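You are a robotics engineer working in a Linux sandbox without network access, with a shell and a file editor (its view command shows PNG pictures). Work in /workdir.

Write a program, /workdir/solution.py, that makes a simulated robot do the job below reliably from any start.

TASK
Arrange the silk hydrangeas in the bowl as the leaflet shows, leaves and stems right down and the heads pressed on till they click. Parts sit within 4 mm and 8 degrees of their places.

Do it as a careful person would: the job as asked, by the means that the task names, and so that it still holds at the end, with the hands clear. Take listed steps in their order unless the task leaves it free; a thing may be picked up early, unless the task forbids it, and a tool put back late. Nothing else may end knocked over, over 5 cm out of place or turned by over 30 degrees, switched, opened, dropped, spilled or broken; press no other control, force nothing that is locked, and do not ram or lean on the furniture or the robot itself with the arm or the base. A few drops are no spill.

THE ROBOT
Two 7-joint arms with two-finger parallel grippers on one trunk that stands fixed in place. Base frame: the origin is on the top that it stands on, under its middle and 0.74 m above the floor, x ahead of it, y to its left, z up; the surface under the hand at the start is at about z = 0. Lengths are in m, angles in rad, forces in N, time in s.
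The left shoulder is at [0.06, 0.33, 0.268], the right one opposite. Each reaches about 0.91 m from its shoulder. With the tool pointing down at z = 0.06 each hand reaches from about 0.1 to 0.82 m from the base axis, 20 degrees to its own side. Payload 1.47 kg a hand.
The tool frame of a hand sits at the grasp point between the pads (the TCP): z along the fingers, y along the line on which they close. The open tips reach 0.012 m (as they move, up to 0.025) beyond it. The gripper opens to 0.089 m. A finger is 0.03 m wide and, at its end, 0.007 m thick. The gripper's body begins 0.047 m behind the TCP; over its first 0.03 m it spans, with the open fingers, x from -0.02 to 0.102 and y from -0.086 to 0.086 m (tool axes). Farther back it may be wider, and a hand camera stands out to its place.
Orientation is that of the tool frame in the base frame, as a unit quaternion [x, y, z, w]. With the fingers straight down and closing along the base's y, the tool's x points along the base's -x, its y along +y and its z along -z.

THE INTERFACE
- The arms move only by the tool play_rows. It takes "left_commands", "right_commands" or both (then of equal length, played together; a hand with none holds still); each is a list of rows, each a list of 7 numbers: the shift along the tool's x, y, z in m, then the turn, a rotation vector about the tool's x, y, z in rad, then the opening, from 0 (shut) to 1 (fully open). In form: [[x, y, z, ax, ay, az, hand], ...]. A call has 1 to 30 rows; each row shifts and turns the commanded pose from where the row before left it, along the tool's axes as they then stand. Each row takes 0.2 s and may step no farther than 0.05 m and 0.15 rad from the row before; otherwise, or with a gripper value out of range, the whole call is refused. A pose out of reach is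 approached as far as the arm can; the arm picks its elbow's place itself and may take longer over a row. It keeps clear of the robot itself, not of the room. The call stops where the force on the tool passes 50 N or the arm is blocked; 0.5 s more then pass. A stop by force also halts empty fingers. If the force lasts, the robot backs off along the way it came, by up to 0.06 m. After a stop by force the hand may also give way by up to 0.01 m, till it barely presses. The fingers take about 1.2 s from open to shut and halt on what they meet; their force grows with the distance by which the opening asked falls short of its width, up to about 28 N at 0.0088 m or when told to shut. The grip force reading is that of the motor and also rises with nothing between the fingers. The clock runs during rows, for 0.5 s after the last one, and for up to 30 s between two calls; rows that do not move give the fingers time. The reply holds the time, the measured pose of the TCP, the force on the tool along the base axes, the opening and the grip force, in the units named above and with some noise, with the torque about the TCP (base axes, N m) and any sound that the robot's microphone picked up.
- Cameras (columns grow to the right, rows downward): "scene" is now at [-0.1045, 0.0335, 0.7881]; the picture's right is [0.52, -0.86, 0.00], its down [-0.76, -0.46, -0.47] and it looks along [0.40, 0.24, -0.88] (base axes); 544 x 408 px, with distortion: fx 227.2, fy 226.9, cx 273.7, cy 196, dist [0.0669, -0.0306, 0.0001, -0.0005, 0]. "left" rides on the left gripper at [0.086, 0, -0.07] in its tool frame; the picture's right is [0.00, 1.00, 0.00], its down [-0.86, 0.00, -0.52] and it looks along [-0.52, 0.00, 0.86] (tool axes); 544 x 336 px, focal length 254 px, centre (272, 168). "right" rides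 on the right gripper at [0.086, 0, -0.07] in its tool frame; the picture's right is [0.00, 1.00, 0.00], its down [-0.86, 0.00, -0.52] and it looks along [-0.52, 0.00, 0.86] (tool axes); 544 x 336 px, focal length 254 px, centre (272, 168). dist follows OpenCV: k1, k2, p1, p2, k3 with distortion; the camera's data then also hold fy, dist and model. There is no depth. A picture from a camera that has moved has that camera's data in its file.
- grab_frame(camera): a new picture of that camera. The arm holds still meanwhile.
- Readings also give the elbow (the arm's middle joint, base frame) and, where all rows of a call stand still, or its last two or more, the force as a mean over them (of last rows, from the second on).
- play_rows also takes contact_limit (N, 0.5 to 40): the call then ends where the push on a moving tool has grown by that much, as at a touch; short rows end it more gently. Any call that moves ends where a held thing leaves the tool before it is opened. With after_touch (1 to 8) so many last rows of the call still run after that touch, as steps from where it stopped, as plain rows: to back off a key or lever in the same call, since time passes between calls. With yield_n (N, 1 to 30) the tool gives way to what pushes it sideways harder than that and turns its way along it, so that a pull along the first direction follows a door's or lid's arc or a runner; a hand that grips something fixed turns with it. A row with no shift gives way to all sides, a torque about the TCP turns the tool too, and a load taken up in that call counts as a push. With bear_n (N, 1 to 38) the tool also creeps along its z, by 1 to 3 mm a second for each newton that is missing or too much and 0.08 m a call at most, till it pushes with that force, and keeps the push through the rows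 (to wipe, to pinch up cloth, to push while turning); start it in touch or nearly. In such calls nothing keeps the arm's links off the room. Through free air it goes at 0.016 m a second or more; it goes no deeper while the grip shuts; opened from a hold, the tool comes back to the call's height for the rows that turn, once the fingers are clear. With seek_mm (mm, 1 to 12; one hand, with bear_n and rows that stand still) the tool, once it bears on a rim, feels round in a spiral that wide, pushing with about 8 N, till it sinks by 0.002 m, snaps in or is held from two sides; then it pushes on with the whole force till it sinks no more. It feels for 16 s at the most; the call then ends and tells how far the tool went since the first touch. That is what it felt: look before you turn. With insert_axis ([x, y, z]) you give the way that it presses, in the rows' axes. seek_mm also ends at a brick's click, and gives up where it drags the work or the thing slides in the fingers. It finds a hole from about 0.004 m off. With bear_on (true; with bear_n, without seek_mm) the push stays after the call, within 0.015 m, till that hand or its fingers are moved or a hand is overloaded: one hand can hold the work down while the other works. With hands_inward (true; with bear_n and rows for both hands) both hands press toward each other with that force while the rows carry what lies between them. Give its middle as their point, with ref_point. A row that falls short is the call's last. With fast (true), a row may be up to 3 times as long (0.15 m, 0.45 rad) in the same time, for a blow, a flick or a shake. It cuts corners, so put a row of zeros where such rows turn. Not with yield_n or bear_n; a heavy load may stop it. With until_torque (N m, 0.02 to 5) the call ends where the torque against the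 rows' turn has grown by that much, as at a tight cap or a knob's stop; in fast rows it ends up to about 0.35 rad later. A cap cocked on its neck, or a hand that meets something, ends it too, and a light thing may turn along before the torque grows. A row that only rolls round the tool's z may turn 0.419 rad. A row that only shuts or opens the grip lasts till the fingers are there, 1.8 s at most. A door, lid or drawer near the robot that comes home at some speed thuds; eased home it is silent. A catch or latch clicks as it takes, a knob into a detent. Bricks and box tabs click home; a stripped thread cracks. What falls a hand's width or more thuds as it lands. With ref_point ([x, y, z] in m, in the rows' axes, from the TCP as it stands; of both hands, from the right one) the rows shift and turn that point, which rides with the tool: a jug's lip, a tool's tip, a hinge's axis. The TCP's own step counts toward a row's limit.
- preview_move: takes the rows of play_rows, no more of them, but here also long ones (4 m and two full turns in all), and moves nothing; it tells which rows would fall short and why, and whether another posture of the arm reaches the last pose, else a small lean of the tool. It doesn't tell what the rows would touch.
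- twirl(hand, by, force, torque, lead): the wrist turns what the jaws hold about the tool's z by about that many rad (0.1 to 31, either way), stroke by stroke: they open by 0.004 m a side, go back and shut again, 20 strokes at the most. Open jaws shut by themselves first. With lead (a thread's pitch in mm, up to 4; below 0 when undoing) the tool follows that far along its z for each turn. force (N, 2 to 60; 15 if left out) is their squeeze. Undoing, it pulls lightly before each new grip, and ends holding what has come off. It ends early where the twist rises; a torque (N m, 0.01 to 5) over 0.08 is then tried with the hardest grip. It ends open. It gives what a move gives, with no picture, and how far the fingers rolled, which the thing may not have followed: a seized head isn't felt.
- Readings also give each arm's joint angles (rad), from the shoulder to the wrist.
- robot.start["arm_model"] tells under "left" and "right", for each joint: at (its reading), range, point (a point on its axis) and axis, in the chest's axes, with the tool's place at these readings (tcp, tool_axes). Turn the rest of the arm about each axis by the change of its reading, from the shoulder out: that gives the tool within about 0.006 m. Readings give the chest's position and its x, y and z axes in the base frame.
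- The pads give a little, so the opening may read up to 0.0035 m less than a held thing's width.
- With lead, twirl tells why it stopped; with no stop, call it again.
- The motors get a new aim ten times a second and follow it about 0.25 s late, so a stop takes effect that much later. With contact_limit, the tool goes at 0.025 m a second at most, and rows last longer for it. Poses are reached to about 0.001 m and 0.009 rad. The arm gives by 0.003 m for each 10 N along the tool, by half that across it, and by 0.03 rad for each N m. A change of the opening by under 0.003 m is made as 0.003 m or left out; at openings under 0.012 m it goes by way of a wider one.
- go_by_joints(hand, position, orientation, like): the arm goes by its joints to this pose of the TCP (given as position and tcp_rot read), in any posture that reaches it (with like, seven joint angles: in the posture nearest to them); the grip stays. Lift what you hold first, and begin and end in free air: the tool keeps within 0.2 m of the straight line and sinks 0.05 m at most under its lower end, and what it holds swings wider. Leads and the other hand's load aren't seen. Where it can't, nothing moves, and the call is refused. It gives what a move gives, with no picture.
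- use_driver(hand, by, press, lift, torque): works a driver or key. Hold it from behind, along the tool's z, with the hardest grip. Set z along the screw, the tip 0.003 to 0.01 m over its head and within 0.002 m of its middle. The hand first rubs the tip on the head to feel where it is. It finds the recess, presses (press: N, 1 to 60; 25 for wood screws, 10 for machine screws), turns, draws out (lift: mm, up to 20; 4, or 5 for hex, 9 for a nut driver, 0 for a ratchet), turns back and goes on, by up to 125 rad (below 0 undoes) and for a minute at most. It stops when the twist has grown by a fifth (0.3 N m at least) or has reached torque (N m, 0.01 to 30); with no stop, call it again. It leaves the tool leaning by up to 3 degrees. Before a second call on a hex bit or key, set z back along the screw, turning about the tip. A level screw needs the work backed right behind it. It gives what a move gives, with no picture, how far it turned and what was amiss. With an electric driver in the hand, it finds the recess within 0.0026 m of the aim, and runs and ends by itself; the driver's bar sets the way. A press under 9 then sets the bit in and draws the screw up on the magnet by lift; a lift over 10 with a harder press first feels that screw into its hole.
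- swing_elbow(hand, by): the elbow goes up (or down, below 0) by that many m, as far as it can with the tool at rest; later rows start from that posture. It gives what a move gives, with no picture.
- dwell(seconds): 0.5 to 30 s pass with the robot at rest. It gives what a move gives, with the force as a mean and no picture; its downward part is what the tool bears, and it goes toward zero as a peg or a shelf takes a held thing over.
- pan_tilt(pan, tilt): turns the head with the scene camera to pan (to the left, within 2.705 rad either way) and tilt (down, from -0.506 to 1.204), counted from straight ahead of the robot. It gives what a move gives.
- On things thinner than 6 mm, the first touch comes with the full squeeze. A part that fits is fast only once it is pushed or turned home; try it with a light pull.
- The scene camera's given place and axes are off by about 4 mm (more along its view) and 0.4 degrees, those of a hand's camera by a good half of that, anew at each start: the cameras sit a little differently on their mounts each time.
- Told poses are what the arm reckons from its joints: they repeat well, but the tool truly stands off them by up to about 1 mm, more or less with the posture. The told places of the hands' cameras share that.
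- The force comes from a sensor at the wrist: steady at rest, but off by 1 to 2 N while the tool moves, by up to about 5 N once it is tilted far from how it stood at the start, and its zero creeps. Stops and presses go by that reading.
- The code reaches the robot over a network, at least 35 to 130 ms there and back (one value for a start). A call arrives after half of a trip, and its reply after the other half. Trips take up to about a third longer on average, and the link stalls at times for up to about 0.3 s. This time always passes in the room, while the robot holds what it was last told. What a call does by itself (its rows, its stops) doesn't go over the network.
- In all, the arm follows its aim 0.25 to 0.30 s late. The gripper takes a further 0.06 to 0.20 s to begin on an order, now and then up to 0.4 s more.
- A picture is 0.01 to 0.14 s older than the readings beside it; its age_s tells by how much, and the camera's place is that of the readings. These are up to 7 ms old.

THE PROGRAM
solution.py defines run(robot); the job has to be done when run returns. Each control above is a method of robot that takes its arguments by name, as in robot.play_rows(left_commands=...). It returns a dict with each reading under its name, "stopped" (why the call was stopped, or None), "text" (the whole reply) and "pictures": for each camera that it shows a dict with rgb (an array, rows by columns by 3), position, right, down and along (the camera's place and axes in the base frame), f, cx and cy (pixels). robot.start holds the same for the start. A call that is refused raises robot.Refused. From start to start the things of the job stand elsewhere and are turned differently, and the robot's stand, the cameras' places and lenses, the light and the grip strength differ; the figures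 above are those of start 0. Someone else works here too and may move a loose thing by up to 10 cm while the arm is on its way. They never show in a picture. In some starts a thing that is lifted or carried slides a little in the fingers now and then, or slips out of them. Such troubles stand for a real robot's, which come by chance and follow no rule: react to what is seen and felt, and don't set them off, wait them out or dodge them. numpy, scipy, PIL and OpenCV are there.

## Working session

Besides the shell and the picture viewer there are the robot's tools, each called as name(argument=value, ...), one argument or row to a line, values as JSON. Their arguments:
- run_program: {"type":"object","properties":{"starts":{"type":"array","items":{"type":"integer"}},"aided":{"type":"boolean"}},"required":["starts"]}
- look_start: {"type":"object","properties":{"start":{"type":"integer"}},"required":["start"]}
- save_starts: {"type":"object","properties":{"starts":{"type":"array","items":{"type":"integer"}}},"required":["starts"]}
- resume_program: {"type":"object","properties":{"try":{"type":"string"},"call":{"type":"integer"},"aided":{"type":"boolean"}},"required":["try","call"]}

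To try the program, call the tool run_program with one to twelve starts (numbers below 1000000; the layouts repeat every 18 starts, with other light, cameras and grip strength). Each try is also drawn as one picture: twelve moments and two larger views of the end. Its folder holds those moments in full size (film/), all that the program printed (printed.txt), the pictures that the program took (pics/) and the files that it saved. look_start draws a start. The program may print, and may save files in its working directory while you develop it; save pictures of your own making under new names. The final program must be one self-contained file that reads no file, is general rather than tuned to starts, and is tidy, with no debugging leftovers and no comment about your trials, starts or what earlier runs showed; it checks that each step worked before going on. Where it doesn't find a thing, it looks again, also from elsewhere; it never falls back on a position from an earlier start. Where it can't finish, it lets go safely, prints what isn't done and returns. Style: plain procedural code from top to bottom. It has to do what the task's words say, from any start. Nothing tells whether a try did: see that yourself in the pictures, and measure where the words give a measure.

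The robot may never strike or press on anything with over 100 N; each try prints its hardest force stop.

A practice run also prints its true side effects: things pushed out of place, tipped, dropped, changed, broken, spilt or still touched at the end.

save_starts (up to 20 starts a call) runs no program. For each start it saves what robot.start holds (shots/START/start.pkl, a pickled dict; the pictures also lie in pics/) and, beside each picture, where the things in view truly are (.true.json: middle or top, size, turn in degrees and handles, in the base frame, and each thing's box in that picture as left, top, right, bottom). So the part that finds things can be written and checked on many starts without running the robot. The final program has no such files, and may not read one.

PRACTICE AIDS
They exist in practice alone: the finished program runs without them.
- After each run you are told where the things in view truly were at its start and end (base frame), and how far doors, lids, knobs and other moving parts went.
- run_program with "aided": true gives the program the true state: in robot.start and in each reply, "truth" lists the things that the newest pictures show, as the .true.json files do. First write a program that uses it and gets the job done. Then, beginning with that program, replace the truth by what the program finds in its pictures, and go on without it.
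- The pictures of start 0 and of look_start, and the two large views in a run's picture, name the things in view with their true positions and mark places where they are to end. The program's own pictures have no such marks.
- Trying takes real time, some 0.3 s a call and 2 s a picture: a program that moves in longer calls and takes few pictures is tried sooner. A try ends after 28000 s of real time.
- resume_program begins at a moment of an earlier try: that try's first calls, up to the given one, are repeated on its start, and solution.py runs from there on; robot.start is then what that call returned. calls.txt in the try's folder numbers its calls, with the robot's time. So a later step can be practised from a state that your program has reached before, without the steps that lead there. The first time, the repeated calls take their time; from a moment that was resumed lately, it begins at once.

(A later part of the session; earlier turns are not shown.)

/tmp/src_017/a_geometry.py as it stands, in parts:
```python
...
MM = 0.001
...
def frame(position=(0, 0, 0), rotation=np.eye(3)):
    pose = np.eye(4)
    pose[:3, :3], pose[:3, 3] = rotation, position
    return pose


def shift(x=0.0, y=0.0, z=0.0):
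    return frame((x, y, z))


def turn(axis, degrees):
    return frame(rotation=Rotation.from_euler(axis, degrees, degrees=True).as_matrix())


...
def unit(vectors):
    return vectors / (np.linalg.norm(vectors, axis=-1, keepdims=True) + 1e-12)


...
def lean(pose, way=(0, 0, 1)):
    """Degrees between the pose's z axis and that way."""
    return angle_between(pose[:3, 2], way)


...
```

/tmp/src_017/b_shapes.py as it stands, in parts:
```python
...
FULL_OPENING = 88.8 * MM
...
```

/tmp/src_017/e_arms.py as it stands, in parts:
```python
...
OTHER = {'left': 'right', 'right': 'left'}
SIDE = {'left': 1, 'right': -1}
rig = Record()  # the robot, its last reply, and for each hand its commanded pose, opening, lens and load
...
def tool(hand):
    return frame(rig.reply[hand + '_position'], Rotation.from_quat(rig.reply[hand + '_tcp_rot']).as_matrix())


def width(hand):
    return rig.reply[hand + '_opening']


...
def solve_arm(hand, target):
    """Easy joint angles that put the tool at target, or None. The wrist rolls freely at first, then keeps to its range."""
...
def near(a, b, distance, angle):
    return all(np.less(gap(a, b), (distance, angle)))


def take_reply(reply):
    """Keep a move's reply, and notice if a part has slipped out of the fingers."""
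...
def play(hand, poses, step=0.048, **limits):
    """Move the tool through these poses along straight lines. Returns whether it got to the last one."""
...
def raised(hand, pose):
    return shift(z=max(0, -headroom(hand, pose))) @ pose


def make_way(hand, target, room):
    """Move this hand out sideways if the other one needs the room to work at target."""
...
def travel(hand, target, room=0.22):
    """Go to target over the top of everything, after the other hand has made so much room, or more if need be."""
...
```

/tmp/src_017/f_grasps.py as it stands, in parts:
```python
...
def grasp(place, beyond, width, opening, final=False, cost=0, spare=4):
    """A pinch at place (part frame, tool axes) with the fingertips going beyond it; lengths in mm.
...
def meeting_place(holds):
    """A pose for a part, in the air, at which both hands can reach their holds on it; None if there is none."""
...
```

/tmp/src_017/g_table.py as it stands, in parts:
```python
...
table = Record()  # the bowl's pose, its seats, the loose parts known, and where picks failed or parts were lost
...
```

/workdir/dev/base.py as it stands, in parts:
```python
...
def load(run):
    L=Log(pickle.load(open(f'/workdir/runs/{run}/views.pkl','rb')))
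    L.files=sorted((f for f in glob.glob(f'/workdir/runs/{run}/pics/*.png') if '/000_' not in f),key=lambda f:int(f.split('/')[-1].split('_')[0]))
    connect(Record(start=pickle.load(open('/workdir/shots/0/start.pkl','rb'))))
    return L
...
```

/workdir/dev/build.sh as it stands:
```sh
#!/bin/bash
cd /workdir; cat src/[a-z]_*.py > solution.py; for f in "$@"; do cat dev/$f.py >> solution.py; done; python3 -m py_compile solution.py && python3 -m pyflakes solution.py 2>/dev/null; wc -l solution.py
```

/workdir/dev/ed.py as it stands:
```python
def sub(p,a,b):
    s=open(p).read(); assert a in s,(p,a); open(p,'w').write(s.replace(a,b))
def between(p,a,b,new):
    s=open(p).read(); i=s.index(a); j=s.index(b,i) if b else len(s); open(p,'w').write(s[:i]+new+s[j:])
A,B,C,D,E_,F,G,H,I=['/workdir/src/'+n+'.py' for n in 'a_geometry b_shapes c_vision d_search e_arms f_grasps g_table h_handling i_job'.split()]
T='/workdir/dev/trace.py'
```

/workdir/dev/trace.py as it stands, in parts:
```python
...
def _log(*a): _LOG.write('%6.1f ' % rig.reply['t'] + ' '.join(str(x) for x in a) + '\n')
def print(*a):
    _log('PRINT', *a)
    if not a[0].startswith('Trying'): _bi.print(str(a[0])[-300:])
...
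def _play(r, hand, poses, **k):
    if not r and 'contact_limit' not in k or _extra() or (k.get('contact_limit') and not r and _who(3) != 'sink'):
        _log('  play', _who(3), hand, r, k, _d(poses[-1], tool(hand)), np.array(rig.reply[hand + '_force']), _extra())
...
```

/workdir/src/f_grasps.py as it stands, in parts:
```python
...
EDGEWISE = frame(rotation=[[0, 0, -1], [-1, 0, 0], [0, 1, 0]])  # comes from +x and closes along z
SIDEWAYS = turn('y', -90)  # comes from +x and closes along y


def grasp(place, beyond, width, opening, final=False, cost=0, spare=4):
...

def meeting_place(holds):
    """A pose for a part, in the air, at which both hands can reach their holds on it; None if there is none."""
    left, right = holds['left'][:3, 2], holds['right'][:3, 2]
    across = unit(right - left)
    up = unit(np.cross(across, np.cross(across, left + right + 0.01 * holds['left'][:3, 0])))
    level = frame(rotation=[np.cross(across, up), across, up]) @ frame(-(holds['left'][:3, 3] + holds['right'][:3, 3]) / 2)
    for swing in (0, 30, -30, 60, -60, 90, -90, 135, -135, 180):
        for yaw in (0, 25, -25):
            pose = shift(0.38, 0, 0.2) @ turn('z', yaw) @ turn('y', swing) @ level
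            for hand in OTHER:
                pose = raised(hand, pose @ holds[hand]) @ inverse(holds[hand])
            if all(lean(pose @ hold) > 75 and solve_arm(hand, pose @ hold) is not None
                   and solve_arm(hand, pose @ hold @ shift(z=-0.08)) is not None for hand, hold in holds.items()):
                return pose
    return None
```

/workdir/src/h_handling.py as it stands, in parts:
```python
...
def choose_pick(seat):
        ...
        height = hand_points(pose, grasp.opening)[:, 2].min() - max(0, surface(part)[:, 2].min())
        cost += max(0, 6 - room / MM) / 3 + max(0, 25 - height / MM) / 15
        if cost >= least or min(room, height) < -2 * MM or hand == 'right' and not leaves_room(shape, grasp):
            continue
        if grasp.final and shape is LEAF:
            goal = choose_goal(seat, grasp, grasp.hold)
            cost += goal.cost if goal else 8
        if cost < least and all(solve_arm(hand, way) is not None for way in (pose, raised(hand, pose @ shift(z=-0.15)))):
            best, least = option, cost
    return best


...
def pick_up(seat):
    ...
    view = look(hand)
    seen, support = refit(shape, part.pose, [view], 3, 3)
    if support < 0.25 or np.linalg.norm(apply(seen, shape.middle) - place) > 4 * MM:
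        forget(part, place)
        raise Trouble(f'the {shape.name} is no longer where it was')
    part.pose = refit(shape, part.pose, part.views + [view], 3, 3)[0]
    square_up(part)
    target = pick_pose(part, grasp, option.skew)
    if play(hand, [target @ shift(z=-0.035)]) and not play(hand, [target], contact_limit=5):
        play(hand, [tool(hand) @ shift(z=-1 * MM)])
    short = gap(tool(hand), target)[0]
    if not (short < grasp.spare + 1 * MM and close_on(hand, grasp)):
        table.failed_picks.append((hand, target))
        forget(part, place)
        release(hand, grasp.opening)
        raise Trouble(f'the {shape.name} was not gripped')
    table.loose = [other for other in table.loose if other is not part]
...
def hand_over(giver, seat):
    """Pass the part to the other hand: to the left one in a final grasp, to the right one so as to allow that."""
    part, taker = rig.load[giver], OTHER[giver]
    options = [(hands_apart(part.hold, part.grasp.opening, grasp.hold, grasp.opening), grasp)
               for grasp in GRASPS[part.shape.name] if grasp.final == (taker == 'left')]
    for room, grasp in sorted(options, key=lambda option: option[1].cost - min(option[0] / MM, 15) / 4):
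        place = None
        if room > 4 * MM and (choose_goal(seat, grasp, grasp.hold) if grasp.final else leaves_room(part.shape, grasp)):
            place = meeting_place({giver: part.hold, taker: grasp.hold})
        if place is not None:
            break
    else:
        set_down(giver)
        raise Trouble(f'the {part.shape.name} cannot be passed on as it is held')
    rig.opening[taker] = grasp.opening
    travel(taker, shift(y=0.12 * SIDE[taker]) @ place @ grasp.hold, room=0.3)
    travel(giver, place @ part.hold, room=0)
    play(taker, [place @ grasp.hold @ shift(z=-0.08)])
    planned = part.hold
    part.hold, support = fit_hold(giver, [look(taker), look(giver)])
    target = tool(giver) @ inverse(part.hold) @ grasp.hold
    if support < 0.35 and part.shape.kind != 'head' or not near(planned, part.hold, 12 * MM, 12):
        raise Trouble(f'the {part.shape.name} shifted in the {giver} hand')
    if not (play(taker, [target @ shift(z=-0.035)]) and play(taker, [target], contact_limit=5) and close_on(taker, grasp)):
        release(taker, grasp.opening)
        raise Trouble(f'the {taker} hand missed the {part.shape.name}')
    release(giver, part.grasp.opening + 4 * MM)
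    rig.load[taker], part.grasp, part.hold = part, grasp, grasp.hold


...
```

```bash
cd /workdir; cat > dev/u16.py <<'EOF'
import pickle,glob,sys,numpy as np
from types import SimpleNamespace as Record
for f in sorted(sum([glob.glob(f'/workdir/runs/{r}_*/views.pkl') for r in sys.argv[1:]],[])):
    L=pickle.load(open(f,'rb')); known=[]; out=[]
    for n,v in enumerate(L):
        for t in v['truth']:
            if 'centre' not in t: continue
            c=np.array(t['centre'])
            if c[2]>0.072 and t['name']!='leaflet': continue
            if not any(k==t['name'] and np.linalg.norm(c-p)<0.004 for k,p in known):
                known.append((t['name'],c))
                racked=('leaf' in t['name'] and abs(c[2]-.038)<.002) or 'stem' in t['name'] and abs(c[1]-.098)<.002 or 'head' in t['name'] and abs(c[2]-.049)<.002
                if not racked: out.append('%s@%.0f%s'%(t['name'].split()[-1],v['t'],(c*1000).round().astype(int).tolist()))
    print(f.split('/')[3],*[o for o in out if not o.startswith('leaflet')])
EOF
python3 dev/u16.py 017 013
```

```text
013_start10 leaf@2[477, -43, 23] bowl@2[297, 288, 46] board@62[357, 288, 19] cloth@689[606, -21, 27] shorts@689[307, -344, 32] shorts@689[576, -340, 24] bowl@830[303, 282, 46]
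013_start11 leaf@2[477, 3, 16] bowl@2[297, 288, 46] board@4[357, 288, 19] cloth@49[606, -21, 27] shorts@49[307, -344, 32]
013_start12 leaf@2[501, -5, 15]
013_start13 leaf@2[251, -115, 23] bowl@2[297, 288, 46] cloth@2[605, -23, 27] board@3[357, 288, 19] shorts@44[307, -344, 32] leaf@159[296, 89, 43]
013_start15 leaf@2[488, 37, 16] bowl@2[297, 288, 46] board@2[357, 288, 19] shorts@45[307, -344, 32] cloth@405[606, -21, 27]
013_start17 leaf@2[485, -22, 23] cloth@89[606, -21, 27]
013_start36 leaf@2[407, 50, 27] leaf@2[244, -133, 19] bowl@2[297, 288, 46] shorts@46[307, -344, 32] board@64[357, 288, 19] cloth@264[606, -21, 27] shorts@322[576, -340, 24] shorts@322[568, -343, 8]
013_start39
013_start4 leaf@2[486, -53, 23]
013_start6 leaf@2[482, 67, 16] leaf@2[482, -58, 23] bowl@2[297, 288, 46] board@2[357, 288, 19] cloth@4[606, -21, 27] shorts@44[307, -344, 32]
013_start8 leaf@2[480, 16, 16] leaf@2[218, -123, 9]
013_start9 leaf@2[500, -26, 16] bowl@62[297, 288, 46] board@65[357, 288, 19] cloth@209[606, -21, 27] shorts@228[307, -344, 32] shorts@228[576, -340, 24] shorts@228[568, -343, 8]
017_start54 leaf@2[407, 50, 27] leaf@2[244, -133, 19] bowl@5[297, 288, 46] board@5[357, 288, 19] shorts@50[307, -344, 32] cloth@50[606, -21, 27]
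017_start55 bowl@66[297, 288, 46] board@68[357, 288, 19]
017_start56 bowl@59[297, 288, 46] board@61[357, 288, 19]
017_start58 leaf@2[486, -53, 23] bowl@59[297, 288, 46] board@61[357, 288, 19]
017_start60 leaf@2[482, 67, 16] leaf@2[482, -58, 23] bowl@2[297, 288, 46] board@2[357, 288, 19] shorts@48[307, -344, 32]
017_start62 leaf@2[480, 16, 16] leaf@2[218, -123, 9] bowl@2[297, 288, 46] board@3[357, 288, 19] cloth@46[606, -21, 27] shorts@46[307, -344, 32] leaf@123[339, 51, 44] shorts@142[576, -340, 24] shorts@142[568, -343, 8]
017_start64 leaf@2[477, -43, 23] bowl@3[297, 288, 46] board@3[357, 288, 19] shorts@44[307, -344, 32]
017_start65 leaf@2[477, 3, 16] bowl@475[296, 288, 46] shorts@475[307, -344, 32]
017_start66 leaf@2[501, -5, 15] bowl@2[297, 288, 46] board@2[357, 288, 19] shorts@47[307, -344, 32] cloth@229[606, -21, 27]
017_start67 leaf@2[251, -115, 23] bowl@3[297, 288, 46] shorts@43[307, -344, 32]
017_start69 leaf@2[488, 37, 16]
017_start71 leaf@2[485, -23, 23] bowl@2[297, 288, 46] shorts@47[307, -344, 32] board@65[357, 288, 19] cloth@263[606, -21, 27]
```

```bash
cd /workdir; awk '$1>205 && $1<345' runs/017_start62/out.txt | cut -c1-170; awk '$1>195 && $1<262' runs/017_start54/out.txt | cut -c1-170
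```

```text
 206.1    ease high 0.0 [ 0.2 -0.4] tilt 0.1 [0.6 0.  7. ] []
 206.1    release [0.6 0.  7. ]
 209.1   play draw_back left False {} [ 1.5 -1.7  2.5  0.3 -0.3  0.1] [-0.4  0.  -0.6] []
 209.1    seat leaf True v43 0.78 [ 0.  -0.   0.5  0.3  2.3 -0.3] ERR [0.3 0.8 0.8] tilt 0.0/3
 209.1 PICK leaf ('right', 6, 0, [214.0, -132.0, 18.0], 'tilt 45')
 215.1    refit pick_up v44 1 0.50 [-0.3  0.1  0.9 -0.8  0.2  1.4] ERR [ 0.4 -0.  -1.2] tilt 48.9/48
 215.1    refit pick_up v44 5 0.59 [-0.1 -0.2  0.2  0.1  0.1  0.1] ERR [ 0.7  0.6 -1.5] tilt 48.0/48
 218.4   play pick_up right False {'contact_limit': 5} [ 0.8 -0.1 -9.7  0.1  0.1 -0.1] [-0.4 -0.2  0.8] []
 220.6    close right True 4.0 25.9 [-1.  -0.6  1.2]
 231.5    hold inspect v46 2 0.64 [-0.1  2.3  1.4  3.   0.4 -0.4] ERR [ 0.4 -0.8 -0.8] tilt 87.1/86
 231.5 HANDOVER right
 242.5    hold hand_over v48 2 0.62 [-0.7 -0.8 -0.9 -0.9 -0.1  3.3] ERR [ 0.7  0.8 -1.1] tilt 44.3/44
 247.1    close left True 11.2 27.8 [-0.3  0.4 -0.2]
 266.7    hold inspect v51 3 0.63 [-2.   0.1 -1.6  0.   0.1 -1.2] ERR [-0.5 -0.3 -0.8] tilt 0.2/0
 266.7   put_in [62.0, 36.0, -20.0] yaw 31
 268.5    hold put_in v53 2 0.68 [-0.1 -0.1  0.3  0.  -0.4 -0.2] ERR [-1.6 -0.   0.2] tilt 0.4/0
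 271.8    sink 5 high 0.7 False [ 0.6 -0.4] [-0.7 -0.2  0.9] True
 275.4    ease high 0.6 [ 0.3 -0.4] tilt 0.4 [-0.5  0.4  8.1] []
 275.4    release [-0.5  0.4  8.1]
 278.4    seat leaf True v55 0.78 [ 0.2 -0.4  0.8  0.   1.9  0.3] ERR [-0.8 -0.7  0.8] tilt 0.0/3
 278.4 PICK leaf ('right', 25, 0, [337.0, 61.0, 32.0], 'tilt 29')
 283.8    refit pick_up v56 1 0.83 [-1.  -0.  -0.7  0.2 -0.1  0.4] ERR [ 0.4  0.4 -0.2] tilt 150.4/150
 283.8    refit pick_up v56 5 0.83 [-0.2  0.1  0.1 -0.1 -0.3  0.3] ERR [ 0.9  0.2 -1.2] tilt 150.5/150
 288.5    close right True 4.0 25.6 [-0.2 -0.2  0.2]
 300.9    hold inspect v58 2 0.80 [ 0.3 -0.6 -0.4 -0.  -0.3  0.1] ERR [ 0.5  0.3 -1.1] tilt 179.7/179
 300.9 HANDOVER right
 300.9 PRINT Trying again: the left hand cannot reach that far.
 308.2    hold inspect v61 3 0.75 [ 0.   0.4 -0.4  0.9 -0.1 -0. ] ERR [ 0.5 -0.1 -0.9] tilt 178.8/179
 308.2 HANDOVER right
 323.2    hold hand_over v63 2 0.74 [-0.1  0.9 -0.6  1.3 -0.4 -0.1] ERR [-0.2  0.  -0.1] tilt 88.6/90
 328.5    close left True 11.2 27.9 [-0.2  0.6  0.3]
 344.3    hold inspect v66 3 0.70 [-1.1 -0.3 -1.6 -0.6  1.2  0.4] ERR [-0.3 -0.5 -0.6] tilt 1.4/1
 344.3   put_in [62.0, -36.0, -20.0] yaw -30
 198.5    hold inspect v36 3 0.75 [-0.7  0.   0.4 -0.2  0.6 -0.6] ERR [ 0.2 -1.  -1.1] tilt 0.7/1
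 198.5   put_in [0.0, 72.0, -20.0] yaw 91
 202.3    hold put_in v38 2 0.77 [ 0.5 -0.1 -0.6 -0.  -0.   0.5] ERR [ 0.4 -0.1 -0.9] tilt 0.1/0
 205.9    sink 5 high 1.0 False [0.3 0.2] [-0.2 -0.2  1.3] True
 209.6    ease high 0.9 [0.2 0.3] tilt 0.2 [-0.3 -1.1  7.9] []
 209.6    release [-0.3 -1.1  7.9]
 212.8    seat leaf True v40 0.82 [ 0.4 -0.6  0.3 -0.4  2.8 -0. ] ERR [ 0.1 -1.3  0.7] tilt 0.0/3
 212.8 PICK leaf ('left', 0, 0, [376.0, -96.0, 50.0], 'tilt 3')
 221.1    refit pick_up v41 1 0.66 [-1.2 -0.7 -0.5  1.  -0.1 -0.1] ERR [ 0.5  0.9 -2.3] tilt 3.3/4
 221.1    refit pick_up v41 5 0.73 [-0.2 -0.1 -0.1  0.1 -0.1  0.2] ERR [-0.6  0.4 -2. ] tilt 3.2/4
 225.9    close left True 10.9 27.4 [ 0.  -0.4  0.4]
 233.2    hold inspect v43 2 0.68 [-1.8 -0.   1.3 -0.2 -0.  -0.3] ERR [ 0.3  0.7 -1.1] tilt 0.1/1
 233.2   put_in [-0.0, -72.0, -20.0] yaw -90
 236.1    hold put_in v45 2 0.72 [-1.9  0.   0.9  0.   3.6 -0.1] ERR [ 0.2  0.5 -0.7] tilt 3.4/3
 236.1 PRINT Trying again: the leaf shifted in the fingers.
 244.0    hold inspect v48 3 0.64 [-2.1 -0.   0.2 -0.   3.1 -0.3] ERR [ 0.1  0.8 -0.9] tilt 2.9/4
 244.0   put_in [-0.0, -72.0, -20.0] yaw -89
 250.3    sink 5 high 0.7 False [0.6 0.3] [-0.1  0.2  1.5] True
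 254.0    ease high 0.5 [0.5 0.7] tilt 0.6 [-0.7 -1.4  8.2] []
 254.0    release [-0.7 -1.4  8.2]
 257.1    seat leaf True v50 0.82 [-0.1 -0.2  1.4 -0.1  2.5  0.2] ERR [-0.2  0.9  0.7] tilt 0.0/3
 257.1 PICK leaf ('left', 1, 0, [404.0, 49.0, 40.0], 'tilt 2')
```

```bash
cd /workdir; cat > /tmp/e.py <<'EOF'
exec(open('/workdir/dev/ed.py').read())
sub(F,'def meeting_place(holds):','def meeting_place(holds, taker):')
sub(F,'''            if all(lean(pose @ hold) > 75 and solve_arm(hand, pose @ hold) is not None
                   and solve_arm(hand, pose @ hold @ shift(z=-0.08)) is not None for hand, hold in holds.items()):
''','''            stops = [(hand, pose @ hold @ shift(z=-back)) for hand, hold in holds.items() for back in (0, 0.08)]
            stops.append((taker, ASIDE[taker] @ pose @ holds[taker]))
            if all(lean(stop) > 75 and solve_arm(hand, stop) is not None for hand, stop in stops):
''')
sub(F,"SIDEWAYS = turn('y', -90)  # comes from +x and closes along y\n","SIDEWAYS = turn('y', -90)  # comes from +x and closes along y\nASIDE = {hand: shift(y=0.12 * side) for hand, side in SIDE.items()}  # where a hand waits to take a part over\n")
sub(H,"taker: grasp.hold})","taker: grasp.hold}, taker)")
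sub(H,"shift(y=0.12 * SIDE[taker]) @ place @ grasp.hold","ASIDE[taker] @ place @ grasp.hold")
sub(H,"            best, least = option, cost\n","            best, least, option.tight = option, cost, room < 6 * MM\n")
sub(H,"    if play(hand, [target @ shift(z=-0.035)]) and not","    if play(hand, [target @ shift(z=-0.09 if option.tight else -0.035)]) and not")
sub(T,"if not r and 'contact_limit' not in k or","if not r and 'contact_limit' not in k and not near(poses[-1], tool(hand), 0.006, 2) or")
EOF
python3 /tmp/e.py; cat > dev/x_drop.py <<'EOF'

_TMAX = 1500
_inspect = inspect
_D = Record(rng=None, count={'leaf': 0, 'stem': 0, 'head': 0}, seen=[])
def inspect(hand, pose, sides):
    part = rig.load[hand]; kind = part.shape.kind
    if _D.rng is None:
        _D.rng = np.random.default_rng(int(rig.robot.start['pictures']['left']['rgb'].sum()))
        _D.plan = {'leaf': _D.rng.choice(6, 1, replace=False), 'stem': _D.rng.choice(7, 2, replace=False), 'head': _D.rng.choice(7, 1, replace=False)}
    index = sum(s.filled for s in table.seats if s.shape.kind == kind)
    if index in _D.plan[kind] and (kind, index) not in _D.seen:
        _D.seen.append((kind, index))
        share = _D.rng.choice([0, 0.2, 0.45, 0.7, 1, 1])
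        start, end = rig.aim[hand], raised(hand, pose)
        if share == 1: travel(hand, pose)
        elif share:
            make_way(OTHER[hand], end, 0.25)
            play(hand, [frame(start[:3, 3] + share * (end - start)[:3, 3], start[:3, :3])])
        step = (rig.aim[hand][:3, :3].T @ unit((end - start)[:3, 3] * (1, 1, 0)) * (0.02 if 0 < share < 1 else 0)).tolist()
        wide = (width(hand) + 12 * MM) / FULL_OPENING
        _log('DROP', part.shape.name, index, share, tool(hand)[:3, 3] * 1000)
        rig.reply = rig.robot.play_rows(**{hand + '_commands': [step + [0, 0, 0, wide]] * 3})
        take_reply(rig.robot.play_rows(**{hand + '_commands': [[0] * 7]}))
        rig.aim[hand] = tool(hand)
    return _inspect(hand, pose, sides)
EOF
dev/build.sh trace x_drop
```

```text
1482 solution.py
```

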